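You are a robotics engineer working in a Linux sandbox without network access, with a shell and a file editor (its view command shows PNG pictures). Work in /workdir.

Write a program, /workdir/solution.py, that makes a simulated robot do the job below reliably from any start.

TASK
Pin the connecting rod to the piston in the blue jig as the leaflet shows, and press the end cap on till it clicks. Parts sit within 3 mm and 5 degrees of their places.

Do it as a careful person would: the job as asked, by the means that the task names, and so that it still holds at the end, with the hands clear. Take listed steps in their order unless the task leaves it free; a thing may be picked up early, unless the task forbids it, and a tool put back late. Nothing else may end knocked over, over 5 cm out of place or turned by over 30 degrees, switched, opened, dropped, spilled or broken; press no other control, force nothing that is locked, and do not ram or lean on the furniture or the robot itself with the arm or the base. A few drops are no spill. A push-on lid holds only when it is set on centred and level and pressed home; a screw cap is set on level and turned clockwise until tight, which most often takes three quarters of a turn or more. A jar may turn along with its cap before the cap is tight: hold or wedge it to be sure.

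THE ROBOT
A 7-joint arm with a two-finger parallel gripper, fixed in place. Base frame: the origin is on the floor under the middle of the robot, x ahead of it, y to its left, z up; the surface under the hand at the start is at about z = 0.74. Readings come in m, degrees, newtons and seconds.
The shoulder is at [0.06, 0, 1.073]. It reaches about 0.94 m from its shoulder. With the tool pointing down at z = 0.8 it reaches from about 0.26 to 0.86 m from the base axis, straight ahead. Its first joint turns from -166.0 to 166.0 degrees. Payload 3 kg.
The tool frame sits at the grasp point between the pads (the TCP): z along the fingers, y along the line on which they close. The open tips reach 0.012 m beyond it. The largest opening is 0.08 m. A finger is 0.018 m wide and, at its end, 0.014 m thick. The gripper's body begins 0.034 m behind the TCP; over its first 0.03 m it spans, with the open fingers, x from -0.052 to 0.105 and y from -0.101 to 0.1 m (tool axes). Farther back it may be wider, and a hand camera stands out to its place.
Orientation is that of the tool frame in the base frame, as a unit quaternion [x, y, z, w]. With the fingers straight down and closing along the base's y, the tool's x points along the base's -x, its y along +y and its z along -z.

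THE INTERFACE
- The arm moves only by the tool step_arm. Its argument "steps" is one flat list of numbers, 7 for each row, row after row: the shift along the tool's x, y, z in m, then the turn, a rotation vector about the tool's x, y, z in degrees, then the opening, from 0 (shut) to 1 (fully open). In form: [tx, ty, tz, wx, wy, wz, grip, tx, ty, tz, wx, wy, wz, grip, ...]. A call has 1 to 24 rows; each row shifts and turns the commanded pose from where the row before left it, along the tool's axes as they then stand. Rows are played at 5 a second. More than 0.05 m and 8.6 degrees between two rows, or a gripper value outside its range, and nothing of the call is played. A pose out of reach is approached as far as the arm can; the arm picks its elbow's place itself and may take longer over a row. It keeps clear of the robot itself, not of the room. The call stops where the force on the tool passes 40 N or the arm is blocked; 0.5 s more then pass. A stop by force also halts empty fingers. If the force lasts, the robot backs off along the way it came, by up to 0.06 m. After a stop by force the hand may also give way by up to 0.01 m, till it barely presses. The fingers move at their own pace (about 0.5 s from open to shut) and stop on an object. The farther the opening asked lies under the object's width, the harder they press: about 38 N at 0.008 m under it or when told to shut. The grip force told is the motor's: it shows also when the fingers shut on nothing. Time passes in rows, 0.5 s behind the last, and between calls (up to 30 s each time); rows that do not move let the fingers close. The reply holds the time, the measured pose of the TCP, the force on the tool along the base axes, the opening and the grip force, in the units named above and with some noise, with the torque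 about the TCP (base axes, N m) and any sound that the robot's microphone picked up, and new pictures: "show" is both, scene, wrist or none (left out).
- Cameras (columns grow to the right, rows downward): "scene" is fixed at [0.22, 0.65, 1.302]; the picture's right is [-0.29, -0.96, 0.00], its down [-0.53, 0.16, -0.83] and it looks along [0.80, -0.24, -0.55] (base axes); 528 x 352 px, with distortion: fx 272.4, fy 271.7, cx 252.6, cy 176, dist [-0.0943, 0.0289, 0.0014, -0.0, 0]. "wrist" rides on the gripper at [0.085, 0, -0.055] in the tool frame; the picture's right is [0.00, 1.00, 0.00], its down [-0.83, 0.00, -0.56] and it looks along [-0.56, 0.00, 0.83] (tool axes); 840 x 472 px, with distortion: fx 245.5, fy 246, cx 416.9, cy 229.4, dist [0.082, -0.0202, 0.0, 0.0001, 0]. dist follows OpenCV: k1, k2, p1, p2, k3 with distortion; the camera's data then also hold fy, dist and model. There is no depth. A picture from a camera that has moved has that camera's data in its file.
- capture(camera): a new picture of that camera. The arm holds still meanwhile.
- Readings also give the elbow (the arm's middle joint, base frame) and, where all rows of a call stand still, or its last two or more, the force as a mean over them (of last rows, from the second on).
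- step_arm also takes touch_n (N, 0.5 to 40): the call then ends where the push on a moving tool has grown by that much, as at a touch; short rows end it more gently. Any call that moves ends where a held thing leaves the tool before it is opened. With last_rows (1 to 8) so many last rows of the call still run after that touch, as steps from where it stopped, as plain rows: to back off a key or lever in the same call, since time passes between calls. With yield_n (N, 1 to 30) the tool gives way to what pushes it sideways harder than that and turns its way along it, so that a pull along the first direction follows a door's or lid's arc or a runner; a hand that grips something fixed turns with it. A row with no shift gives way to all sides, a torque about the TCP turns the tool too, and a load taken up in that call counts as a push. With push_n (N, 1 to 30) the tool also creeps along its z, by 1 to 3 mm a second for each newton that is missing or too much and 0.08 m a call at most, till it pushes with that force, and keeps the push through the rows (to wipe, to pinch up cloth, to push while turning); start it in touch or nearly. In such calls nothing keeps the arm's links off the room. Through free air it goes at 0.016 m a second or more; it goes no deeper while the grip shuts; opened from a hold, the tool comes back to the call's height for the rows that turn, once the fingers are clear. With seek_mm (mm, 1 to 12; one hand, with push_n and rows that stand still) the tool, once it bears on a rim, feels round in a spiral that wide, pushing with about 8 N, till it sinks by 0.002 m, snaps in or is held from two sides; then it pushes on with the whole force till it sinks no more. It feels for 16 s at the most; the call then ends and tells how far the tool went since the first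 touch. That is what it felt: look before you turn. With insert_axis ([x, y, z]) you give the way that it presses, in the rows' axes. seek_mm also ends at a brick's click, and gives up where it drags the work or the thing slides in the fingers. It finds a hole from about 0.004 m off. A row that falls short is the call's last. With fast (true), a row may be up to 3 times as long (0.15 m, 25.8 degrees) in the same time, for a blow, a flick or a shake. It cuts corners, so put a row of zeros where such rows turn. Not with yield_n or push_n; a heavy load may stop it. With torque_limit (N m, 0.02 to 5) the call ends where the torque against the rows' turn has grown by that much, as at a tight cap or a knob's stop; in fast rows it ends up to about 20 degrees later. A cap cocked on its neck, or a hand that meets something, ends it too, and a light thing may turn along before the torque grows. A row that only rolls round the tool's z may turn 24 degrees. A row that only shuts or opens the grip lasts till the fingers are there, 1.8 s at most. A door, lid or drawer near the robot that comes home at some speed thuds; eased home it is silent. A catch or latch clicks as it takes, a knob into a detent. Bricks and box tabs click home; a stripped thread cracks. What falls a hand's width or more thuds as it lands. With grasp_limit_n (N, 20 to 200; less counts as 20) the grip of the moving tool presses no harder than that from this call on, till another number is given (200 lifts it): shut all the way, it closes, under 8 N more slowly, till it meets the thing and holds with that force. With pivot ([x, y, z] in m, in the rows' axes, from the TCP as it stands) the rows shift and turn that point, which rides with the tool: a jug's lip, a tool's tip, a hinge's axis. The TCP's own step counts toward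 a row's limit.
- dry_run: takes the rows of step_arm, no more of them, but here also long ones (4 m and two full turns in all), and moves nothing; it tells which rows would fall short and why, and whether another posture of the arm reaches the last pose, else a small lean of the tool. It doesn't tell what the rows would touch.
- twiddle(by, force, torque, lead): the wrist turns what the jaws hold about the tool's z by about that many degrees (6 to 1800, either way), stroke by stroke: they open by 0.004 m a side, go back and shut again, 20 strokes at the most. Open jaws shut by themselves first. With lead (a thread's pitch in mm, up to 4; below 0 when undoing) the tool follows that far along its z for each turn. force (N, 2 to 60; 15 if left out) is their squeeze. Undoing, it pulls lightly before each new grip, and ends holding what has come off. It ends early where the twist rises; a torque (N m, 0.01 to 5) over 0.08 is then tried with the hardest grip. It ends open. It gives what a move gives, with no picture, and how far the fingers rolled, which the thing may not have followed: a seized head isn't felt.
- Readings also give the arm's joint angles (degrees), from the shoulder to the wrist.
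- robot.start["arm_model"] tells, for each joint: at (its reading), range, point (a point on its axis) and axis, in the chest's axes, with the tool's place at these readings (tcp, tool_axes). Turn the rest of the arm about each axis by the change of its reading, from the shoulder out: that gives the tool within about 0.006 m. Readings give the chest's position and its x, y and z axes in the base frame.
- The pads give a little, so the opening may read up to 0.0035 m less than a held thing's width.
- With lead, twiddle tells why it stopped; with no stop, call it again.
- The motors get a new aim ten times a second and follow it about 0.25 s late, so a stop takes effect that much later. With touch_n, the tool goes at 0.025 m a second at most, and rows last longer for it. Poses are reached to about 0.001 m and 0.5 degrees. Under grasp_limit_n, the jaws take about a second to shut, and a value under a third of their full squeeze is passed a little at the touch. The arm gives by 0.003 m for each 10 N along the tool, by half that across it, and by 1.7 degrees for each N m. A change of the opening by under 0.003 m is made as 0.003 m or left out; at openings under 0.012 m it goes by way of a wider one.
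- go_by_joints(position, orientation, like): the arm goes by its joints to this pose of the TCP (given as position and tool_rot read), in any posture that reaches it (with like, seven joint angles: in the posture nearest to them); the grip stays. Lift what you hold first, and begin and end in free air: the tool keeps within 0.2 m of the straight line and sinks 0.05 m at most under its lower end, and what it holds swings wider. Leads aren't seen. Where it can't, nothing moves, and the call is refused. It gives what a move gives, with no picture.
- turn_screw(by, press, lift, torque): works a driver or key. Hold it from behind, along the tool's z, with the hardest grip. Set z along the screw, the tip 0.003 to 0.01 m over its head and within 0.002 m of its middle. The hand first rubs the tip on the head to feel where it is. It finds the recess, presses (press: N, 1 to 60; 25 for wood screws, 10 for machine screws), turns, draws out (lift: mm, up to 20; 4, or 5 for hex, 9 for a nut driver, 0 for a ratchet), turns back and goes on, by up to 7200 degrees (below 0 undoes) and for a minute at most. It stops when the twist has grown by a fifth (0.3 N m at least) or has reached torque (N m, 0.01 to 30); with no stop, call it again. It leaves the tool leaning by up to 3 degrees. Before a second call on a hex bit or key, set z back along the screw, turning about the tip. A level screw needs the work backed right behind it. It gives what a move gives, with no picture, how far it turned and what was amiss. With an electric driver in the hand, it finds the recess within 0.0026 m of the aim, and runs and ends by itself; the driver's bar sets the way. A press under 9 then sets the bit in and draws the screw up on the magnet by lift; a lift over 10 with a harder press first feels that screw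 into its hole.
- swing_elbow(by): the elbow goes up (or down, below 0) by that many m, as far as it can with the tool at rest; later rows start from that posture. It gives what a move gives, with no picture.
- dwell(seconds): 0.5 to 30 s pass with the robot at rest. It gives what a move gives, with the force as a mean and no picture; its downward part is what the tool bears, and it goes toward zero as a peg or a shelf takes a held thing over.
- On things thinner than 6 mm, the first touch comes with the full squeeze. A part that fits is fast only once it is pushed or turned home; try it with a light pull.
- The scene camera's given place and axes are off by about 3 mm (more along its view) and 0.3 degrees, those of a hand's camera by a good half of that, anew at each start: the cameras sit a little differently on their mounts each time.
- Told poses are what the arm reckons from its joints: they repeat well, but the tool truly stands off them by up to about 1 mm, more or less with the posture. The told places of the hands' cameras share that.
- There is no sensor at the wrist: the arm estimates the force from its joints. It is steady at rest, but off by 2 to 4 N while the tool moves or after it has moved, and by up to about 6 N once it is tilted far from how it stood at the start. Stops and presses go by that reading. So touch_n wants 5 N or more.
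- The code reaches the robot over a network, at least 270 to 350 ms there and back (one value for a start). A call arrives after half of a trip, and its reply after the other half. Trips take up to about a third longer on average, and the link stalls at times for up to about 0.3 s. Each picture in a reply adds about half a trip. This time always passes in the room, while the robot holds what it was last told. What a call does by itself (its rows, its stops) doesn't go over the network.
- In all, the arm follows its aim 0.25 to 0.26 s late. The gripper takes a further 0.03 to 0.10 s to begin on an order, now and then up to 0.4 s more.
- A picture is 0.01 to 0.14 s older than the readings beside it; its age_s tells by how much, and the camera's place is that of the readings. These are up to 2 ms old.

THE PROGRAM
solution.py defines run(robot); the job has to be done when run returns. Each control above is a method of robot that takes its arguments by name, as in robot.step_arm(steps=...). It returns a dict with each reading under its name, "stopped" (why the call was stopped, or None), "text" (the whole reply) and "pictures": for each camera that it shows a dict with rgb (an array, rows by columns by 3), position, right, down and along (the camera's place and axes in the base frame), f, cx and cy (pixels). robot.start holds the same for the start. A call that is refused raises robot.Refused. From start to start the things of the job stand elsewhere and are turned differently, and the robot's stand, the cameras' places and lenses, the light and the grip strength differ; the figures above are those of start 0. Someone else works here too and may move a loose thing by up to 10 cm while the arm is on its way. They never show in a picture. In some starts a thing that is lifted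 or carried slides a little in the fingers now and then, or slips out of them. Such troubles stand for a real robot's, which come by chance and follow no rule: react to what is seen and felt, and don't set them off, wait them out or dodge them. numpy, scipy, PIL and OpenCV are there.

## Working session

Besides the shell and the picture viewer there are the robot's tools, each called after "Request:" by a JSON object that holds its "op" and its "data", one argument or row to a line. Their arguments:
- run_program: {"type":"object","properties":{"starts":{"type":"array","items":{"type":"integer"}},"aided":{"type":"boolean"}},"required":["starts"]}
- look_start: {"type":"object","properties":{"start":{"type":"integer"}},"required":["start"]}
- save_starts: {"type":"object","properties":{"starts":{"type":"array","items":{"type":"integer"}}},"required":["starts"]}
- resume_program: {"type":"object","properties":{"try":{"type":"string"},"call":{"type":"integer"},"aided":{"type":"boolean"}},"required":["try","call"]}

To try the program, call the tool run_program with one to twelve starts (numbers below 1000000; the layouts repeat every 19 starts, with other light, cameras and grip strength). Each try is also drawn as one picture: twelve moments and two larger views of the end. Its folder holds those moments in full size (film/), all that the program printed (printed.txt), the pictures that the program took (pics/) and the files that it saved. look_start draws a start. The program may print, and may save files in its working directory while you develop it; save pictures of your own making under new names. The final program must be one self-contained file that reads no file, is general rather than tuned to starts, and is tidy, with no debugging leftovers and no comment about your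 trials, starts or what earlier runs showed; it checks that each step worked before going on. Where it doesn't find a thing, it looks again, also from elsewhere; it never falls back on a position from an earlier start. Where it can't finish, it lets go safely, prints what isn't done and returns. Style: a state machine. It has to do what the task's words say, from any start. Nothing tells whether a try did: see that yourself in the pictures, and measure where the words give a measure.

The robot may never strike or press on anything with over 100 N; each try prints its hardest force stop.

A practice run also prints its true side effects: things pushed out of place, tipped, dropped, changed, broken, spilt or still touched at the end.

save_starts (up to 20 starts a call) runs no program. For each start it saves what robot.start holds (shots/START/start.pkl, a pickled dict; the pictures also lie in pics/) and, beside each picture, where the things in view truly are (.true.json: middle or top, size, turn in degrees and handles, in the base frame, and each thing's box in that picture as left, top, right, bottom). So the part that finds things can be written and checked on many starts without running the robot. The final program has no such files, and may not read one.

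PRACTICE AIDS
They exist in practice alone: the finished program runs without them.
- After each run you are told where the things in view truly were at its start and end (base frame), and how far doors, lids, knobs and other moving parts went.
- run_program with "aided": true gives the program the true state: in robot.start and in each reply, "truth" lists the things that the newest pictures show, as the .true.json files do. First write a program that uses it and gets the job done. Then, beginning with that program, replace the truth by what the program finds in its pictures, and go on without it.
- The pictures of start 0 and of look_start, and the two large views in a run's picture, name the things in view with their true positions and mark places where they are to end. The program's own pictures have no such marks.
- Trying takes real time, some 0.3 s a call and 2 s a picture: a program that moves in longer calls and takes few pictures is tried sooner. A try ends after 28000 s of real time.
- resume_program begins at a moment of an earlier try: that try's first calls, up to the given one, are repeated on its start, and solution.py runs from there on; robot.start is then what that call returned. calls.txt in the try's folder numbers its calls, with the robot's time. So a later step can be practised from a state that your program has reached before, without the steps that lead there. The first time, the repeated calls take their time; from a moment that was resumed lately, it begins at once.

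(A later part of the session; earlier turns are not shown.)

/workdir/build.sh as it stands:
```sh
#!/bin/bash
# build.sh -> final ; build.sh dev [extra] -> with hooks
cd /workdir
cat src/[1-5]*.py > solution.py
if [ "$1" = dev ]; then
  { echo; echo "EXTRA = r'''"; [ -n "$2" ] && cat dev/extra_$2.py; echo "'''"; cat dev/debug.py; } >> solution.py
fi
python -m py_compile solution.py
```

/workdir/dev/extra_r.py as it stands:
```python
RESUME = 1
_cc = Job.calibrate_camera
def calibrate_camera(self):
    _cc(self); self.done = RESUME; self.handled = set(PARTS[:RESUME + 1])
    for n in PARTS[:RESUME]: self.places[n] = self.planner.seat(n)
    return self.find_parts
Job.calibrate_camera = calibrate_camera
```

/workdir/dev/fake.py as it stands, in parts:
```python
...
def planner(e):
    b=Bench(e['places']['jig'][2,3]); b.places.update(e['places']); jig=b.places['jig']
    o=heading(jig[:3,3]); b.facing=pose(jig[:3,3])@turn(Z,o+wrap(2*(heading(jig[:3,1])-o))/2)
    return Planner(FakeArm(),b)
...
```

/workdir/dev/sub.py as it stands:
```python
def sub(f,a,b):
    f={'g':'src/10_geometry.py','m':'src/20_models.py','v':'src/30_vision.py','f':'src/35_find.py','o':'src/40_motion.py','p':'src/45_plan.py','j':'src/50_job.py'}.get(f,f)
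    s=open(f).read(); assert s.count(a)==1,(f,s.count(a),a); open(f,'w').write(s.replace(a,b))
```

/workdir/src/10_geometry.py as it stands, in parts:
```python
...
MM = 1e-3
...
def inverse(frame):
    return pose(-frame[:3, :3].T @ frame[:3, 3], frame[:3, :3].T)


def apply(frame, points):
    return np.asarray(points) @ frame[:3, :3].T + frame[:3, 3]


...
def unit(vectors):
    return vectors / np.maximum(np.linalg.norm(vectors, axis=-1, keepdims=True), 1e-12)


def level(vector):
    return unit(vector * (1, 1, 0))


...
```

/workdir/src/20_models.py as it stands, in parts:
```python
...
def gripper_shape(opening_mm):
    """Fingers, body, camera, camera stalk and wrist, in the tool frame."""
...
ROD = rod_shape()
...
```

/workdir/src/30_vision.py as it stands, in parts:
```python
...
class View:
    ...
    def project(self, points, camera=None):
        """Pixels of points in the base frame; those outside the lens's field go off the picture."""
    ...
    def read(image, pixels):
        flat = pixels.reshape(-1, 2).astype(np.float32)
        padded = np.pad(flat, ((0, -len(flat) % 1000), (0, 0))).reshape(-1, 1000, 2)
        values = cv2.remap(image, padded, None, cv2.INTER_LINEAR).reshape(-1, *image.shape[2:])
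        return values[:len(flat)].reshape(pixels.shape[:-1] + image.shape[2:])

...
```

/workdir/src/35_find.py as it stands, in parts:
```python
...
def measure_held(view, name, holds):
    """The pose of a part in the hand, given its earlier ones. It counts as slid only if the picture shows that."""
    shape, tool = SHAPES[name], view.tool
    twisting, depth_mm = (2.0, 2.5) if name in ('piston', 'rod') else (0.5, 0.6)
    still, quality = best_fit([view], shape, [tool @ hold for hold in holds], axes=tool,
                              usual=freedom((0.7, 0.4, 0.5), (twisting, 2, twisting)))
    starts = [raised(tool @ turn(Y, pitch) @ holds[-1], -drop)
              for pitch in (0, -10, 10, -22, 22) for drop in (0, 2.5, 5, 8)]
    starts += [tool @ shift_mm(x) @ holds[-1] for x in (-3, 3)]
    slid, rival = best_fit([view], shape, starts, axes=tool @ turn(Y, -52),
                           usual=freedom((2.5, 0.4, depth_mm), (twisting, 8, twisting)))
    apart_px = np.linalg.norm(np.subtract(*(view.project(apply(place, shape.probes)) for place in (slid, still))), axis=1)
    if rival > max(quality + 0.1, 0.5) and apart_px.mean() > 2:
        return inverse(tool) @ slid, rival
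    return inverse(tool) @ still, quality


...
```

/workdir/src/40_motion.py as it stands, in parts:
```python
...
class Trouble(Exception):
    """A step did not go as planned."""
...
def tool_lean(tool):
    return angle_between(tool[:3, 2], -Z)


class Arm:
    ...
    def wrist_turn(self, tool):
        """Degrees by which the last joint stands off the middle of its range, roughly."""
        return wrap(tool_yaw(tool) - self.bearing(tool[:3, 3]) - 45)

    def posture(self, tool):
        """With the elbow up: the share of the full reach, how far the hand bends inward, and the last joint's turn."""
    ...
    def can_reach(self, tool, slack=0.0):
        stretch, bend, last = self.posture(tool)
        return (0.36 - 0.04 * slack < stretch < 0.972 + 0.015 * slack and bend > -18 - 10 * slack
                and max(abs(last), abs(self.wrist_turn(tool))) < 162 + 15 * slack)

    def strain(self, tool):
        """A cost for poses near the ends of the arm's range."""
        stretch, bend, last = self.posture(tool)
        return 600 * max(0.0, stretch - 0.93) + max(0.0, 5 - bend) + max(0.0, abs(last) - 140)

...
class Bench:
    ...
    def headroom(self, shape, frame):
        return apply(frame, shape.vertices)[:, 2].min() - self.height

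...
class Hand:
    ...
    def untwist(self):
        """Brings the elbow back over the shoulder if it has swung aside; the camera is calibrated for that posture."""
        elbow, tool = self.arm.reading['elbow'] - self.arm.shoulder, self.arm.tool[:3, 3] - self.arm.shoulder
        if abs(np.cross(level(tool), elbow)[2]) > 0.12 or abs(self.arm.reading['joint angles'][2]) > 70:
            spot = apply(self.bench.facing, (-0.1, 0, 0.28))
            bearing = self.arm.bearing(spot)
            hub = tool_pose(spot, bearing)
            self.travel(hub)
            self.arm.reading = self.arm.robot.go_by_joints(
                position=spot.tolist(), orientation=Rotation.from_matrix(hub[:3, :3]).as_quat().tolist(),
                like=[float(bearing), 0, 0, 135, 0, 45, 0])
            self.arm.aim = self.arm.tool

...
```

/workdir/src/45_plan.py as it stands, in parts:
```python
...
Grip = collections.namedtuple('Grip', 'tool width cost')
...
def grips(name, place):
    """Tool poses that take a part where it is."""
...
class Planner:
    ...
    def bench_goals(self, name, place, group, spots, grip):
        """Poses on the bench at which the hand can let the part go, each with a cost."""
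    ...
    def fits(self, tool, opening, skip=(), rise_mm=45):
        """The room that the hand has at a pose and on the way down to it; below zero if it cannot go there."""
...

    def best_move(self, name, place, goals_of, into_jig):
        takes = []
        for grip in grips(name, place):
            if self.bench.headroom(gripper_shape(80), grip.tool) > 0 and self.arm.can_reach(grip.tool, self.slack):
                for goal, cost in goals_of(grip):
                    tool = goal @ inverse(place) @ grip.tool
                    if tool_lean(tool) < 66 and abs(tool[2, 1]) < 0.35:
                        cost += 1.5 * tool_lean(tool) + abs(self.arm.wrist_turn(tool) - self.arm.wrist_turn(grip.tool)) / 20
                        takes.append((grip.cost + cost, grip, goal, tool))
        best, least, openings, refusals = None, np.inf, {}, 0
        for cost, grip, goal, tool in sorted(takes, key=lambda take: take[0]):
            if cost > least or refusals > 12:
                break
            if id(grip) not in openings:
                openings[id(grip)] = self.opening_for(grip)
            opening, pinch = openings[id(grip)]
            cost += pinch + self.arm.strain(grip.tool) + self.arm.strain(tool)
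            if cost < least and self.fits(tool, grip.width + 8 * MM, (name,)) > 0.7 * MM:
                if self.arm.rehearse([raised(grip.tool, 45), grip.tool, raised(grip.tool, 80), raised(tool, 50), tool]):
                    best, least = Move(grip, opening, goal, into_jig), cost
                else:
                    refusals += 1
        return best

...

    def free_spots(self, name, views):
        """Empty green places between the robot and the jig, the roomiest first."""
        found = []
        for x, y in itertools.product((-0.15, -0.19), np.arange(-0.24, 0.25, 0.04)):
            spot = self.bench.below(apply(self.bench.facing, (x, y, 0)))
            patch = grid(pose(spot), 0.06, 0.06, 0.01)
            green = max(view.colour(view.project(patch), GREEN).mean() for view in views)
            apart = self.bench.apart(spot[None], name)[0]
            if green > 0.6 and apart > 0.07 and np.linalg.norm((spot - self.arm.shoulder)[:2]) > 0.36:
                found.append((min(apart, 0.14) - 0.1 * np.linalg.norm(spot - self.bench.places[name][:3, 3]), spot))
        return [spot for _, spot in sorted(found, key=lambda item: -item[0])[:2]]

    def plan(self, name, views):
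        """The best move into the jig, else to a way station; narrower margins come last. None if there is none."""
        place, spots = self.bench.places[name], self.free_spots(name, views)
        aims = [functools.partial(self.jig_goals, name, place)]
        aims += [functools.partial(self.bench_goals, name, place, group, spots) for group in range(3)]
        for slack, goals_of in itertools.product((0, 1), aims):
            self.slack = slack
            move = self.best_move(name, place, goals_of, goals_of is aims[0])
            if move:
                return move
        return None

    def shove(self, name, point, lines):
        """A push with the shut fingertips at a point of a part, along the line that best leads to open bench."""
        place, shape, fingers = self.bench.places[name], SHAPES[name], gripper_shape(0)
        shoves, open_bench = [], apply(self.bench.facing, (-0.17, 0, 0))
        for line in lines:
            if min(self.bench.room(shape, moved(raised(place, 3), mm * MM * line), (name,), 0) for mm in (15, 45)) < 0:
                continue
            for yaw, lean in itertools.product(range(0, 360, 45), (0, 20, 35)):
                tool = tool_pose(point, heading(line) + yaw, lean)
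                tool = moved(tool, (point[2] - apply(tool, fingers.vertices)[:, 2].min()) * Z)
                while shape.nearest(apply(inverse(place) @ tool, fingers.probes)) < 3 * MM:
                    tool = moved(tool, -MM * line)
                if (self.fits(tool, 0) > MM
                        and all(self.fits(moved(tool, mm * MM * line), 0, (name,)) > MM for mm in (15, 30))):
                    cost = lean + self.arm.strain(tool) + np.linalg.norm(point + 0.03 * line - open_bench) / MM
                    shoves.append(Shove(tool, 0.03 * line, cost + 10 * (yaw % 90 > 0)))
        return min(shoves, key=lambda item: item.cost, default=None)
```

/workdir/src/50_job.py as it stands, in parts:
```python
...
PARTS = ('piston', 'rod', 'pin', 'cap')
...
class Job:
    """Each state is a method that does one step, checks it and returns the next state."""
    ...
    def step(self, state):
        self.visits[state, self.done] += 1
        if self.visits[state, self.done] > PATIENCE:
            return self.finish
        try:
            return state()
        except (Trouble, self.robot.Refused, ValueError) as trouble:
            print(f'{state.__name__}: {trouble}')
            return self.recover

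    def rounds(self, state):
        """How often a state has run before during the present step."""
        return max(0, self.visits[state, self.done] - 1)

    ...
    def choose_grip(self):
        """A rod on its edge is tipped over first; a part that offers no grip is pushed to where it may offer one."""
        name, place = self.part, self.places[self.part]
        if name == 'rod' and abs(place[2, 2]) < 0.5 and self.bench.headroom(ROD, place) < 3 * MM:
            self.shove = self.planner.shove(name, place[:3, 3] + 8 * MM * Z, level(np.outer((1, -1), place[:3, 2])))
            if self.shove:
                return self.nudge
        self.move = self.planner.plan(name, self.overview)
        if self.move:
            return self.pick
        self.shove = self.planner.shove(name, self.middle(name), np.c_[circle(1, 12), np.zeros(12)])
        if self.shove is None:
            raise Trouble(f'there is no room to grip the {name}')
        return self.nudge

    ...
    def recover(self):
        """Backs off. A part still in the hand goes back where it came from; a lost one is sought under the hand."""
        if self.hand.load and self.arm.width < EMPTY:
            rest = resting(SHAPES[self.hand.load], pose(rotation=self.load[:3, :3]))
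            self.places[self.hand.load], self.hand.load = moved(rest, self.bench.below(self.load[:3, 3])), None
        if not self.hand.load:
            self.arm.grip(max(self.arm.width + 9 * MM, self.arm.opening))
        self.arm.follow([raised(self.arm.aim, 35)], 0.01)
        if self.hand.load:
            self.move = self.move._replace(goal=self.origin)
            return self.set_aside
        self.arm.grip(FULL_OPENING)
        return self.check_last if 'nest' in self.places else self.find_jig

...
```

```bash
cd /workdir && cat dev/debug.py dev/drop.py dev/resume.py dev/tr.sh dev/sub.py dev/lib.py dev/fake.py; ls dev runs; head -3 dev/extra_*.py
```

```text
# ======== development hooks (never part of the final file)
import pickle, time, traceback, re
np.set_printoptions(suppress=True, precision=2, linewidth=200)
NM = dict(piston='piston', rod='connecting rod', pin='piston pin', cap='end cap')
LOG, TRUTH, STATE, LINES = [], {}, [''], []
_print = print
def print(*a): LINES.append(' '.join(map(str, a)))
def six(f): return np.r_[f[:3, 3] / MM, np.degrees(rotation_vector(f))].round(2)
class Spy:
    def __init__(self, robot):
        self.r, self.start, self.Refused, self.n = robot, robot.start, robot.Refused, 0
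        if 'RESUME' in globals():
            base = pickle.load(open('/workdir/dev/start.pkl', 'rb')) if False else {}
            r = robot.step_arm(steps=[0, 0, 0, 0, 0, 0, 1.0], show='both')
            self.start = {**robot.start, **r}
            self.start.setdefault('arm_model', dict(point=[None, [0.06, 0, 0]]))
    def __getattr__(self, name):
        def call(**k):
            self.n += 1; out = getattr(self.r, name)(**k)
            for t in out.get('truth') or []: TRUTH[t['name']] = t
            if name != 'capture' and name != 'dry_run':
                extra = {a: b for a, b in out.items() if a not in ('stopped','text','time_s','position','tool_rot','ft_force','torque','grip_width','grasp_force','joint angles','elbow','chest position','chest axes','pictures','truth','mean force') and not a.startswith(('joints allow','stopped in','stops so'))}
                if out['stopped'] or extra or (len(k) > 1 and k.get('touch_n') not in (8, 12)):
                    print(f"    #{self.n} t={out['time_s']}", {a: b for a, b in k.items() if a != 'steps'}, 'STOP' if out['stopped'] else '', re.sub('the force on the tool changed.*', 'touch', out['stopped'] or ''), out['position'], out['ft_force'], out['grip_width'], extra or '')
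            if name == 'dry_run' and 'every row' not in out['text']: print('    dry', out['text'][:160])
            self.last = out
            return out
        return call
def _look(self):
    reply = self.robot.capture(camera='wrist'); picture = reply['pictures']['wrist']
    view = View(picture, self.width); view.camera = view.told @ self.mount
    self.offset = (self.offset + view.tool[:3, 3] - self.reading['position']) / 2
    LOG.append(dict(n=self.robot.n, state=STATE[0], pic={k: v for k, v in picture.items() if k != 'rgb'}, tool=self.tool, aim=self.aim, width=self.width, mount=self.mount, places=dict(JOB[0].places), load=JOB[0].hand.load, hold=JOB[0].hand.hold, truth=dict(TRUTH), joints=self.reading['joint angles']))
    return view
Arm.look = _look
JOB = [None]
_step = Job.step
def step(self, state):
    part = (PARTS + ('',))[self.done]
    STATE[0] = state.__name__ + ':' + part
    t = time.process_time(); print(f"[{STATE[0]}] #{self.robot.n} t={self.arm.reading['time_s']}", *([self.arm.reading['joint angles']] if abs(self.arm.reading['joint angles'][2])>60 else []))
    out = _step(self, state)
    if time.process_time() - t > 6: print('    cpu', round(time.process_time() - t, 1))
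    if state.__name__ == 'calibrate_camera' and 'jig' in self.places: print('    mount', six(self.arm.mount), 'jig', six(self.places['jig']), 'leaflet' in self.places)
    if state.__name__ in ('find_parts', 'locate', 'find_circlip'):
        for n in PARTS[self.done:] if state.__name__ == 'find_parts' else [part]:
            if n in self.places: print('    ', n, self.middle(n) / MM, 'tilt', round(angle_between(self.places[n][:3, 2], Z), 1), 'yaw', round(heading(self.places[n][:3, 0])), *(['err', (self.middle(n) - TRUTH[NM[n]]['centre']) / MM, TRUTH[NM[n]]['tilt']] if NM[n] in TRUTH else []))
    if state.__name__ == 'choose_grip' and out == self.pick:
        m = self.move; t = m.goal @ inverse(self.places[self.part]) @ m.grip.tool
        print('    move', 'JIG' if m.into_jig else 'aside', 'open', round(m.opening / MM), 'w', round(m.grip.width / MM), 'pick yaw/lean', round(tool_yaw(m.grip.tool)), round(tool_lean(m.grip.tool)), 'goal', t[:3, 3] / MM, round(tool_yaw(t)), round(tool_lean(t)))
    if state.__name__ in ('check_piston', 'check_rod', 'check_pin', 'check_cap'):
        n = state.__name__[6:]
        if n in self.places: print('    off seat', six(inverse(self.planner.seat(n)) @ self.places[n]), '->', out.__name__)
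    return out
Job.step = step
_mh = measure_held
def measure_held(view, name, holds):
    out = _mh(view, name, holds); hold = holds[-1]
    ch = np.r_[(out[0] - hold)[:3, 3] / MM, np.degrees(rotation_vector(out[0] @ inverse(hold)))]
    print('    held', f'#{JOB[0].robot.n}', 'q', round(out[1], 2), 'at', out[0][:3, 3] / MM, 'SLID' if np.abs(ch[:3]).max() > 1.5 or np.abs(ch[3:]).max() > 3 else 'change', ch, 'w', round(view.opening / MM, 1), *(['| vs seat', six(inverse(JOB[0].planner.seat(name)) @ view.tool @ out[0])] if gap(JOB[0].planner.seat(name), view.tool @ out[0]) < 0.06 else []))
    return out
def _tell(name, fmt=lambda o: np.round(o, 2), when=lambda: True):
    f = globals()[name]
    def g(*a, **k):
        out = f(*a, **k)
        if when(): print('   ', name, fmt(out))
        return out
    globals()[name] = g
_tell('circlip_sign'); _tell('pin_end')
_tell('recognise_again', lambda o: [np.round(i[1:], 2) for i in o])
_tell('sight', lambda o: np.round(o[1:], 2), lambda: STATE[0].startswith('pick'))
_tell('colour_shares', when=lambda: STATE[0].startswith('check_cap'))
_tell('leads', lambda o: [(p[:3, 3] / MM).round() for p in o], lambda: JOB[0].robot.n > 40)
_tr = Hand.travel
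def travel(self, goal):
    if self.load: print('    route', [(apply(inverse(self.bench.facing), s[:3, 3]) / MM).round().tolist() + [round(tool_yaw(s))] for s in [self.arm.aim] + (self.route(goal) or [])])
    _tr(self, goal)
Hand.travel = travel
_de = Arm.descend
def descend(self, goal):
    out = _de(self, goal); print('    descent error', (self.tool - goal)[:3, 3] / MM, 'aim', (self.tool - self.aim)[:3, 3] / MM); return out
Arm.descend = descend
_feed = Job.feed
def feed(self, *a):
    out = _feed(self, *a); print('    short', round(out, 2)); return out
Job.feed = feed
_vw = Job.view_work
def view_work(self):
    out = _vw(self); print('    piston q', round(out[1], 2)); return out
Job.view_work = view_work
exec(EXTRA)
def run(robot):
    JOB[0] = Job(Spy(robot))
    try:
        JOB[0].run()
    except Exception:
        print(traceback.format_exc())
    pickle.dump(LOG, open('log.pkl', 'wb'))
    open('trace.txt', 'w').write('\n'.join(LINES) + '\n')
    _print(' '.join(l[1:l.index(':')].replace('check_', 'c_') for l in LINES if l.startswith('[') and re.match(r'\[(lay|set|ins|pus|pre|rec|sur|sli|nud)', l)))
    import resource; _print('peak MB', resource.getrusage(resource.RUSAGE_SELF).ru_maxrss // 1024, 'cpu', round(time.process_time()))
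    _print('\n'.join(l[:170] for l in LINES if not l.startswith((' ', '[')) or 'SLID' in l)[-1200:])
RNG = np.random.default_rng(int(time.time() * 1000) % 100000)
_follow = Arm.follow
def follow(self, stations, step=0.04):
    job = JOB[0]; name = job.hand.load
    if name in DROP and step == 0.025 and job.move.into_jig and STATE[0].startswith(('lay', 'ins', 'set_cap')):
        DROP.remove(name); poses = self.path(stations, step)
        k = int(RNG.uniform(*SPAN_OF_DROP) * len(poses)); first = max(0, k - 15)
        if first: self.play(poses[:first])
        chunk = poses[first:k + 2]; rows = self.rows(chunk)
        for i in range(k - first, len(chunk)): rows[7 * i + 6] = min(1.0, (self.width + 0.012) / 0.08)
        self.reading = self.robot.step_arm(steps=rows); self.aim = chunk[-1]; self.grip(0)
        print('DROPPED', name, k, 'of', len(poses), 'at', (inverse(job.places['jig']) @ poses[k])[:3, 3] / MM)
        raise Trouble('dropped on purpose')
    _follow(self, stations, step)
Arm.follow = follow
_cc = Job.calibrate_camera
def calibrate_camera(self):
    _cc(self); self.done = RESUME; self.handled = set(PARTS[:RESUME + 1])
    for n in PARTS[:RESUME]: self.places[n] = self.planner.seat(n)
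    return self.find_parts
Job.calibrate_camera = calibrate_camera
#!/bin/bash
# tr.sh run from_pattern [lines]
awk -v p="$2" '$0~p{f=1} f' runs/$1/trace.txt | grep -v "^\[check_last\|piston q\|descent err\|^    sight\|^\[recover" | sed 's/array(\[\([^]]*\)\])/(\1)/g; s/; the commanded pose is now the measured one//; s/  */ /g' | cut -c1-190 | head -${3:-70}
def sub(f,a,b):
    f={'g':'src/10_geometry.py','m':'src/20_models.py','v':'src/30_vision.py','f':'src/35_find.py','o':'src/40_motion.py','p':'src/45_plan.py','j':'src/50_job.py'}.get(f,f)
    s=open(f).read(); assert s.count(a)==1,(f,s.count(a),a); open(f,'w').write(s.replace(a,b))
import sys,glob,pickle,time; sys.path.insert(0,'dev')
from util import sheet
for _f in sorted(glob.glob('src/[1-4]*.py')): exec(compile(open(_f).read(),_f,'exec'))
np.set_printoptions(suppress=True,precision=4,linewidth=200)
def data(run):
    log,T,jig,mount,leaf=pickle.load(open(f'runs/{run}/data.pkl','rb')); V={}
    for tag,pic,tool,w in log:
        v=View(pic,w); v.camera=v.told@mount; V.setdefault(tag,[]).append(v)
    return V,T,jig,leaf
def bgr(v,g=1.2): return np.clip(np.float32(v.rgb[:,:,::-1])*g,0,255).astype(np.uint8)
def draw(v,shape,frame,size=300,pad=12,others=()):
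    m=Match(v,shape,frame,2,others); uv=v.project(apply(frame,m.points))
    if len(uv)==0: return np.zeros((9,9,3),np.uint8)
    lo=np.maximum(uv.min(0)-pad,0).astype(int); hi=np.minimum(uv.max(0)+pad,v.size).astype(int); k=size/max(hi-lo)
    im=cv2.resize(bgr(v,1.3)[lo[1]:hi[1],lo[0]:hi[0]],None,fx=k,fy=k,interpolation=cv2.INTER_CUBIC)
    for p,o,s in zip(uv,m.offsets,m.strengths):
        cv2.circle(im,tuple(((p-lo+.5)*k-.5).round().astype(int)),1,(0,255,0) if abs(o)<0.7 and s>0.5 else (0,0,255),-1)
    return im
def label(im,t): im=np.ascontiguousarray(im); cv2.putText(im,str(t),(3,14),0,0.45,(0,255,255),1); return im
def load(run):
    L=pickle.load(open(f'runs/{run}/log.pkl','rb')); F=sorted(glob.glob(f'runs/{run}/pics/*_wrist.png'),key=lambda f:int(f.split('/')[-1].split('_')[0]))
    F=F[len(F)-len(L):]
    class E(dict):
        def v(s):
            v=View(dict(s['pic'],rgb=cv2.imread(s['file'])[:,:,::-1]),s['width']); v.camera=v.told@s['mount']; return v
    return {e['n']:E(e,file=f) for e,f in zip(L,F)}
def show(run,ns,cols=2,scale=0.85,crop=None):
    L=load(run); ims=[]
    for n in ns:
        im=bgr(L[n].v)
        if crop: im=im[crop[1]:crop[3],crop[0]:crop[2]]
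        ims.append(label(cv2.resize(im,None,fx=scale,fy=scale,interpolation=cv2.INTER_CUBIC),f"{n} {L[n]['state']}"))
    sheet(ims,cols,'pics/a.png')
def six(f): return np.r_[f[:3, 3] / MM, np.degrees(rotation_vector(f))].round(2)
class FakeArm(Arm):
    def __init__(s): s.shoulder=np.array([0.06,0,1.073])
    def rehearse(s,st): return True
def planner(e):
    b=Bench(e['places']['jig'][2,3]); b.places.update(e['places']); jig=b.places['jig']
    o=heading(jig[:3,3]); b.facing=pose(jig[:3,3])@turn(Z,o+wrap(2*(heading(jig[:3,1])-o))/2)
    return Planner(FakeArm(),b)
def tell(pl,name,m,t0):
    place=pl.bench.places[name]; t=m.goal@inverse(place)@m.grip.tool; hold=inverse(m.grip.tool)@place
    sl=lambda t: round(tool_lean(t)*np.sign(t[2,0]))
    print(name,'tilt',round(angle_between(place[:3,2],Z)),'->','JIG' if m.into_jig else 'aside',round(angle_between(m.goal[:3,2],Z)),'leans',sl(m.grip.tool),sl(t),'yaws',round(tool_yaw(m.grip.tool)),round(tool_yaw(t)),'hold',(apply(hold,(0,0,0.0021 if name=='cap' else 0))/MM).round(1),'open',round(m.opening/MM),'t',round(time.time()-t0,1))
dev:
ba.py
base.py
debug.py
dims.py
dims2.py
dims3.py
drop.py
extra_body.py
extra_circlip.py
extra_d1.py
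extra_d2.py
extra_fine.py
extra_r.py
fake.py
fixt.py
gather_job.py
jig.pkl
lib.py
resume.py
sub.py
t.py
tr.sh
util.py
x.py

runs:
002_start0
003_start0
003_start4
004_start4
005_start4
006_start0
006_start1
007_start0
007_start1
008_start1
008_start10
008_start12
008_start15
008_start2
008_start6
008_start8
008_start9
009_start6
010_start4
011_start4
012_start4
013_start15
013_start7
013_start9
014_start0
014_start10
014_start12
014_start19
014_start29
014_start7
015_start0
015_start1
015_start10
015_start11
015_start2
015_start3
015_start4
015_start5
015_start6
015_start7
015_start8
015_start9
016_start8
017_start1
017_start2
017_start3
017_start4
017_start5
017_start9
018_start11
018_start2
018_start3
018_start4
018_start6
018_start7
019_start13
019_start14
019_start16
019_start2
019_start3
019_start7
020_start13
020_start15
020_start17
020_start18
020_start5
020_start8
021_start8
==> dev/extra_body.py <==
def locate(self):
    spot = self.bench.below(apply(self.bench.facing, (-0.13, 0.0, 0)))
    self.places.setdefault('pin', self.places['jig'])

==> dev/extra_circlip.py <==
def find_circlip(self):
    place=self.places['piston']
    if (place[2,2]>0)!=(TRUTH['piston']['tilt']<90): self.places['piston']=place=place@turn(X,180)

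==> dev/extra_d1.py <==
DROP = ['pin', 'cap']; SPAN_OF_DROP = (0.1, 0.9)
RNG = np.random.default_rng(int(time.time() * 1000) % 100000)
_follow = Arm.follow

==> dev/extra_d2.py <==
DROP = ['cap', 'cap', 'pin']; SPAN_OF_DROP = (0.3, 0.9)
RNG = np.random.default_rng(int(time.time() * 1000) % 100000)
_follow = Arm.follow

==> dev/extra_fine.py <==
def find_jig(self):
    arm=self.arm
    for r,az in ((0.36,0),(0.44,0),(0.53,0)):

==> dev/extra_r.py <==
RESUME = 1
_cc = Job.calibrate_camera
def calibrate_camera(self):
```

```bash
cd /workdir && cat > dev/x.py <<'EOF'
exec(open('dev/sub.py').read())
sub('p', '''    def best_move(self, name, place, goals_of, into_jig):
        takes = []
        for grip in grips(name, place):
            if self.bench.headroom(gripper_shape(80), grip.tool) > 0 and self.arm.can_reach(grip.tool, self.slack):
                for goal, cost in goals_of(grip):
                    tool = goal @ inverse(place) @ grip.tool
                    if tool_lean(tool) < 66 and abs(tool[2, 1]) < 0.35:
                        cost += 1.5 * tool_lean(tool) + abs(self.arm.wrist_turn(tool) - self.arm.wrist_turn(grip.tool)) / 20
                        takes.append((grip.cost + cost, grip, goal, tool))
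        best,''', '''    def takes(self, place, grip, goals):
        """For each goal that suits a grip: the cost, the grip, the goal and the tool's pose there."""
        for goal, cost in goals:
            tool = goal @ inverse(place) @ grip.tool
            if tool_lean(tool) < 66 and abs(tool[2, 1]) < 0.35:
                turning = abs(self.arm.wrist_turn(tool) - self.arm.wrist_turn(grip.tool))
                yield grip.cost + cost + 1.5 * tool_lean(tool) + turning / 20, grip, goal, tool

    def best_move(self, name, place, goals_of, into_jig):
        takes = []
        for grip in grips(name, place):
            if self.bench.headroom(gripper_shape(80), grip.tool) > 0 and self.arm.can_reach(grip.tool, self.slack):
                takes += self.takes(place, grip, goals_of(grip))
        best,''')
sub('p', '''    def free_spots(self, name, views):''', '''    def free_spots(self, name, place, views):''')
sub('p', '''np.linalg.norm(spot - self.bench.places[name][:3, 3]), spot))''', '''np.linalg.norm(spot - place[:3, 3]), spot))''')
sub('p', '''        place, spots = self.bench.places[name], self.free_spots(name, views)
''', '''        place = self.bench.places[name]
        spots = self.free_spots(name, place, views)
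''')
sub('p', '''    def shove(self, name, point, lines):''', '''    def parking(self, name, load, views):
        """A way station for a part as the hand now holds it; None if there is none."""
        grip, spots = Grip(self.arm.tool, self.arm.width, 0), self.free_spots(name, load, views)
        for group in range(3):
            takes = self.takes(load, grip, self.bench_goals(name, load, group, spots, grip))
            for _, _, goal, tool in sorted(takes, key=lambda take: take[0] + self.arm.strain(take[3])):
                if self.fits(tool, grip.width + 8 * MM) > 0.7 * MM:
                    return goal
        return None

    def shove(self, name, point, lines):''')
sub('j', '''        """Backs off. A part still in the hand goes back where it came from; a lost one is sought under the hand."""''',
 '''        """Backs off. A part still in the hand is set down for a new grip; a lost one is sought under the hand."""''')
sub('j', '''            self.move = self.move._replace(goal=self.origin)
            return self.set_aside
''', '''            goal = self.planner.parking(self.hand.load, self.load, self.overview)
            self.move = self.move._replace(goal=self.origin if goal is None else goal)
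            return self.set_aside
''')
sub('j', '''        if name == 'rod' and abs(place[2, 2]) < 0.5 and self.bench.headroom(ROD, place) < 3 * MM:
''', '''        on_edge = name == 'rod' and abs(place[2, 2]) < 0.5 and place[2, 3] < self.bench.height + 23 * MM
        if on_edge and self.rounds(self.nudge) < 3:
''')
sub('j', '''except (Trouble, self.robot.Refused, ValueError) as trouble:''', '''except (Trouble, self.robot.Refused, ValueError, LookupError) as trouble:''')
sub('o', '''        """Brings the elbow back over the shoulder if it has swung aside; the camera is calibrated for that posture."""''',
'''        """Brings the elbow back over the shoulder, the posture for which the camera is calibrated."""''')
sub('f', '''    apart_px = np.linalg.norm(np.subtract(*(view.project(apply(place, shape.probes)) for place in (slid, still))), axis=1)
    if rival > max(quality + 0.1, 0.5) and apart_px.mean() > 2:''', '''    apart_px = view.project(apply(slid, shape.probes)) - view.project(apply(still, shape.probes))
    if rival > max(quality + 0.1, 0.5) and np.linalg.norm(apart_px, axis=1).mean() > 2:''')
EOF
python dev/x.py && awk 'length>120{print FILENAME": "FNR": "length}' src/*.py; grep -n "" runs/020_start8/trace.txt | grep -n "^[0-9]*:\[" | sed -n 1,60p | cut -c1-90 | tr '\n' ' '
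```

```text
1:1:[find_jig:piston] #0 t=0.0 2:2:[survey:piston] #2 t=3.6 3:3:[calibrate_camera:piston] #22 t=38.7 5:5:[find_parts:piston] #22 t=38.7 11:11:[locate:piston] #22 t=38.7 14:14:[find_circlip:piston] #26 t=75.2 17:17:[choose_grip:piston] #28 t=81.9 19:19:[pick:piston] #30 t=81.9 22:22:[lift:piston] #37 t=95.5 24:24:[lay_piston:piston] #39 t=97.4 32:32:[check_piston:piston] #52 t=123.6 36:36:[locate:rod] #58 t=131.4 39:39:[choose_grip:rod] #62 t=140.0 41:41:[pick:rod] #63 t=140.0 44:44:[lift:rod] #70 t=154.5 46:46:[lay_rod:rod] #72 t=156.4 50:50:[recover:rod] #74 t=164.3 51:51:[check_last:rod] #77 t=169.7 52:52:[check_piston:rod] #77 t=169.7 55:55:[locate:rod] #81 t=176.1 60:60:[locate:rod] #85 t=183.1 63:63:[locate:rod] #89 t=195.1 64:64:[survey:rod] #89 t=195.1 65:65:[find_parts:rod] #109 t=233.3 73:73:[locate:rod] #109 t=233.3 76:76:[choose_grip:rod] #113 t=269.4 78:78:[pick:rod] #116 t=269.4 82:82:[recover:rod] #123 t=285.3 83:83:[check_last:rod] #126 t=290.4 84:84:[check_piston:rod] #126 t=290.4 87:87:[locate:rod] #130 t=295.0 90:90:[choose_grip:rod] #134 t=299.8 92:92:[pick:rod] #135 t=299.8 94:94:[locate:rod] #138 t=311.1 97:97:[choose_grip:rod] #142 t=319.1 99:99:[pick:rod] #143 t=319.1 102:102:[lift:rod] #150 t=337.0 104:104:[set_aside:rod] #152 t=338.9 109:109:[check_last:rod] #159 t=352.7 [-65.7, 43.8, 63.4, 139.7, -2.4, 34.9, -110.3] 110:110:[check_piston:rod] #159 t=352.7 [-65.7, 43.8, 63.4, 139.7, -2.4, 34.9, -110.3] 113:113:[locate:rod] #163 t=359.5 116:116:[choose_grip:rod] #167 t=364.5 118:118:[pick:rod] #168 t=364.5 121:121:[lift:rod] #175 t=379.6 123:123:[set_aside:rod] #177 t=381.5 128:128:[check_last:rod] #184 t=393.1 129:129:[check_piston:rod] #184 t=393.1 132:132:[locate:rod] #188 t=399.0 135:135:[choose_grip:rod] #192 t=403.8 137:137:[pick:rod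] #193 t=403.8 140:140:[lift:rod] #200 t=418.9 142:142:[set_aside:rod] #202 t=420.8 147:147:[check_last:rod] #209 t=432.7 148:148:[check_piston:rod] #209 t=432.7 151:151:[locate:rod] #213 t=438.4 154:154:[choose_grip:rod] #217 t=443.2 156:156:[pick:rod] #218 t=443.2 159:159:[lift:rod] #225 t=458.3 161:161:[set_aside:rod] #227 t=460.2 166:166:[check_last:rod] #234 t=471.8 
```

```bash
cd /workdir && ./build.sh dev r && sed -n 183,190p runs/020_start8/calls.txt | cut -c1-150
```

```text
183 391.3 s step_arm
184 393.1 s step_arm
185 396.8 s step_arm
186 397.2 s capture
187 399.0 s step_arm
188 399.3 s capture
189 401.8 s step_arm
190 402.2 s capture
```

Request:
{"op": "resume_program", "data": {
  "try": "020_start8",
  "call": 186,
  "aided": true
}}

```text
start 8: the program ran to its end; ended at 986 s after 334 calls; force stops 0; side effects: none; picture: runs/022_start8/film.png
truly, at the start (base frame, m): piston middle [0.781, 0.096, 0.765], turned 49.0 degrees; connecting rod middle [0.854, -0.042, 0.748], turned -42.0 degrees; piston pin middle [0.768, 0.205, 0.758], turned -89.0 degrees; end cap middle [0.755, 0.129, 0.745], turned 155.0 degrees
truly, at the end (base frame, m): piston middle [0.685, 0.185, 0.78], turned -90.0 degrees; connecting rod middle [0.493, 0.132, 0.756], turned -73.0 degrees; piston pin middle [0.768, 0.205, 0.758], turned -89.0 degrees; end cap middle [0.755, 0.129, 0.745], turned 155.0 degrees; leaflet middle [1.031, 0.128, 0.873], turned -92.0 degrees
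survey nudge nudge set_aside nudge nudge set_aside set_aside set_aside set_aside set_aside set_aside set_aside set_aside set_aside
peak MB 375 cpu 133
Not done: the rod slid into the piston, the pin dropped through both, the end cap pressed home.
```

```bash
cd /workdir && dev/tr.sh 022_start8 'locate:rod' 60
```

```text
[locate:rod] #22 t=436.4
 recognise_again [(0.61, 1.06, 0.73), (0.58, 1.01, 0.7 )]
 rod [493.75 133.3 755.91] tilt 91.2 yaw 108 err [-0.25 -0.7 -0.09] 90
[choose_grip:rod] #26 t=472.0
[nudge:rod] #26 t=472.0
 #31 t=485.4 {'touch_n': 10} [0.5159, 0.0992, 0.7797] [-1.4, 1.1, -1.0] 0.0 
[check_piston:rod] #33 t=489.8
 off seat [-0.3 0.58 0.2 -0.02 -0.89 0.05] -> locate
[locate:rod] #37 t=494.2
 recognise_again [(0.3 , 0.57, 0.3 ), (0.56, 1.03, 0.7 ), (0.44, 0.75, 0.52)]
 rod [511.23 140.5 755.44] tilt 91.0 yaw 127 err [ 0.23 -0.5 -0.56] 90
[choose_grip:rod] #41 t=499.0
[nudge:rod] #41 t=499.0
 #46 t=517.7 {'touch_n': 10} [0.5325, 0.1064, 0.7801] [1.5, 1.1, -0.4] 0.0 
[check_piston:rod] #48 t=522.0
 off seat [-0.28 0.23 0.1 -0.1 -0.8 0.02] -> locate
[locate:rod] #52 t=527.1
 recognise_again [(0.59, 0.95, 0.69), (0.46, 0.88, 0.56)]
 rod [499.13 131.66 754.51] tilt 90.0 yaw 109 err [ 1.13 -0.34 -1.49] 90
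[choose_grip:rod] #56 t=532.0
 move aside open 32 w 10 pick yaw/lean 109 0 goal [495.37 123.13 762.88] 107 0
[pick:rod] #57 t=532.0
[lift:rod] #64 t=548.0
 held #66 q 0.87 at [29.41 0.08 -0.21] change [ 0.53 0.74 -0.23 1.04 -1.44 0.94] w 9.8
[set_aside:rod] #66 t=549.8
 route [[-180.0, -9.0, 54.0, 109], [-187.0, -10.0, 42.0, 107]]
 held #68 q 0.85 at [29.46 0.12 -0.29] change [ 0.05 0.04 -0.08 -0.57 -0.49 0.1 ] w 9.8
 #70 t=556.1 {'touch_n': 6} STOP stopped in row 7: touch [0.4964, 0.123, 0.7623] [-0.8, 0.1, -0.9] 0.0098 
 short 0.75
[check_piston:rod] #73 t=561.8
 off seat [-0.16 0.42 0.32 -0.1 -0.85 0.07] -> locate
[locate:rod] #77 t=567.5
 recognise_again [(0.64, 1.08, 0.76), (0.61, 1.06, 0.73)]
 rod [493.14 133.08 756.28] tilt 90.9 yaw 107 err [0.14 0.08 0.28] 90
[choose_grip:rod] #81 t=572.3
[nudge:rod] #81 t=572.3
 #86 t=585.7 {'touch_n': 10} [0.5141, 0.0988, 0.7801] [-1.5, 0.4, -0.3] 0.0 
[check_piston:rod] #88 t=590.0
 off seat [-0.08 0.49 0.51 -0.23 -1.03 0.05] -> locate
[locate:rod] #92 t=594.4
 recognise_again [(0.22, 0.27, 0.16), (0.53, 0.98, 0.67), (0.55, 1.02, 0.69)]
 rod [509.55 140.01 756.49] tilt 91.0 yaw 125 err [-0.45 0.01 0.49] 90
[choose_grip:rod] #96 t=599.1
[nudge:rod] #96 t=599.1
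 #101 t=616.8 {'touch_n': 10} [0.5303, 0.1052, 0.7809] [1.0, 1.4, 0.0] 0.0 
[check_piston:rod] #103 t=621.2
 off seat [-0.07 0.55 0.31 -0.18 -1.05 0.02] -> locate
[locate:rod] #107 t=626.4
 recognise_again [(0.27, 0.31, 0.17), (0.66, 1.1 , 0.77)]
 rod [496.73 130.94 756.22] tilt 91.3 yaw 109 err [-0.27 -0.06 0.22] 90
[choose_grip:rod] #111 t=631.3
 move aside open 32 w 10 pick yaw/lean 109 0 goal [495.4 123.09 761.33] 107 0
[pick:rod] #112 t=631.3
[lift:rod] #119 t=646.4
 held #121 q 0.85 at [29.75 0.18 0.69] change [ 0.28 0.04 -0.22 1.74 -0.53 -0.07] w 9.8
[set_aside:rod] #121 t=648.2
 route [[-184.0, -11.0, 56.0, 109], [-187.0, -9.0, 40.0, 107]]
 held #123 q 0.81 at [29.37 0.18 1.14] change [-0.38 0. 0.46 -1.5 -0.11 0.04] w 9.8
 #125 t=654.4 {'touch_n': 6} STOP stopped in row 7: touch [0.4962, 0.1228, 0.7605] [-0.3, 1.4, 1.7] 0.0098 
 short -0.66
```

View /workdir/runs/022_start8/film.png

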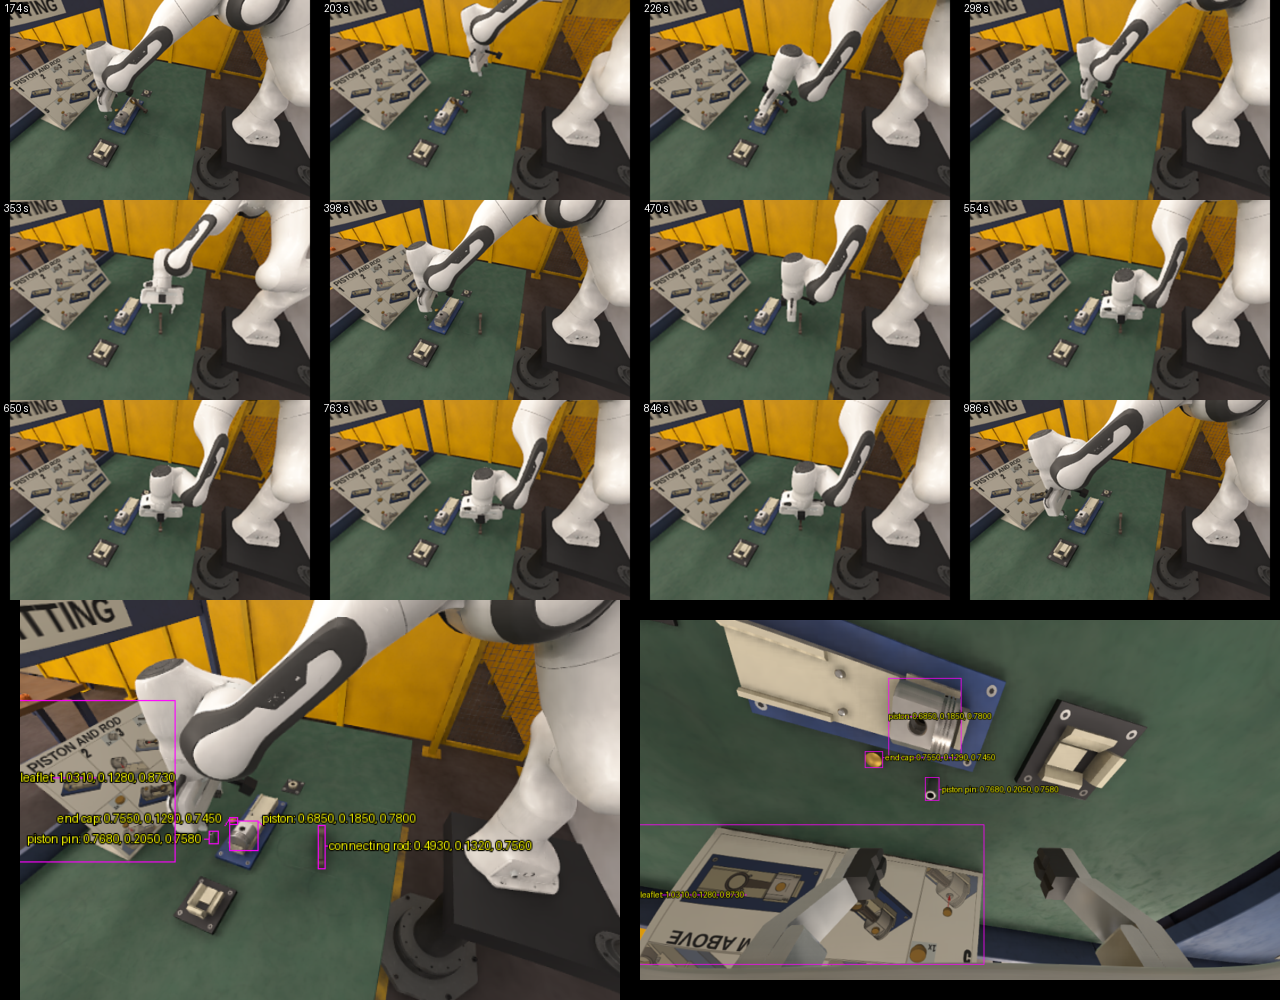

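```bash
cd /workdir && cat > dev/x.py <<'EOF'
exec(open('dev/sub.py').read())
sub('j', '''            self.shove = self.planner.shove(name, place[:3, 3] + 8 * MM * Z, level(np.outer((1, -1), place[:3, 2])))
''', '''            lines = unit(level(np.outer((1, -1), place[:3, 2])) + 0.45 * Z)
            self.shove = self.planner.shove(name, place[:3, 3] + 18 * MM * Z, lines)
''')
EOF
python dev/x.py && cat dev/extra_r.py > dev/extra_r2.py && cat >> dev/extra_r2.py <<'EOF'
Job.pick = lambda self: self.finish
EOF
./build.sh dev r2
```

```text
(no output)
```

Request:
{"op": "resume_program", "data": {
  "try": "020_start8",
  "call": 186,
  "aided": true
}}

```text
start 8: the program ran to its end; ended at 507 s after 44 calls; force stops 0; side effects: none; picture: runs/023_start8/film.png
truly, at the start (base frame, m): piston middle [0.781, 0.096, 0.765], turned 49.0 degrees; connecting rod middle [0.854, -0.042, 0.748], turned -42.0 degrees; piston pin middle [0.768, 0.205, 0.758], turned -89.0 degrees; end cap middle [0.755, 0.129, 0.745], turned 155.0 degrees
truly, at the end (base frame, m): piston middle [0.685, 0.185, 0.78], turned -90.0 degrees; connecting rod middle [0.509, 0.139, 0.748], turned -71.0 degrees; piston pin middle [0.768, 0.205, 0.758], turned -89.0 degrees; end cap middle [0.755, 0.129, 0.745], turned 155.0 degrees
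survey nudge
peak MB 376 cpu 89
Not done: the rod slid into the piston, the pin dropped through both, the end cap pressed home.
```

```bash
cd /workdir && dev/tr.sh 023_start8 'locate:rod' 40
```

```text
[locate:rod] #22 t=436.6
 recognise_again [(0.62, 1.07, 0.75), (0.6 , 1. , 0.71)]
 rod [493.65 133.32 755.8 ] tilt 91.1 yaw 108 err [-0.35 -0.68 -0.2 ] 90
[choose_grip:rod] #26 t=472.2
[nudge:rod] #26 t=472.2
 #31 t=485.4 {'touch_n': 10} [0.5124, 0.0979, 0.7923] [-1.4, 0.8, -1.4] 0.0 
[check_piston:rod] #33 t=489.8
 off seat [-0.25 0.5 0.42 -0.2 -0.8 0.15] -> locate
[locate:rod] #37 t=494.0
 recognise_again [(0.26, 0.39, 0.22), (0.76, 1.14, 0.83), (0.42, 0.72, 0.42)]
 rod [508.65 138.32 747.47] tilt 0.8 yaw 109 err [-0.35 -0.68 -0.53] 180
[choose_grip:rod] #41 t=498.7
 move JIG open 38 w 16 pick yaw/lean -71 0 goal [684.39 127.08 791.89] -90 1
[<lambda>:rod] #42 t=498.7
[finish:rod] #42 t=498.7
Not done: the rod slid into the piston, the pin dropped through both, the end cap pressed home.
```

```bash
cd /workdir && { echo "DROP = ['piston', 'rod']; SPAN_OF_DROP = (0.2, 0.9)"; cat dev/drop.py; } > dev/extra_d3.py && cat > dev/extra_t1.py <<'EOF'
FAULT = list(PARTS)
_bring = Job.bring
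def bring(self, *a):
    out = _bring(self, *a)
    if self.hand.load in FAULT:
        FAULT.remove(self.hand.load); raise Trouble('fault on purpose')
    return out
Job.bring = bring
EOF
./build.sh dev t1
```

```text
(no output)
```

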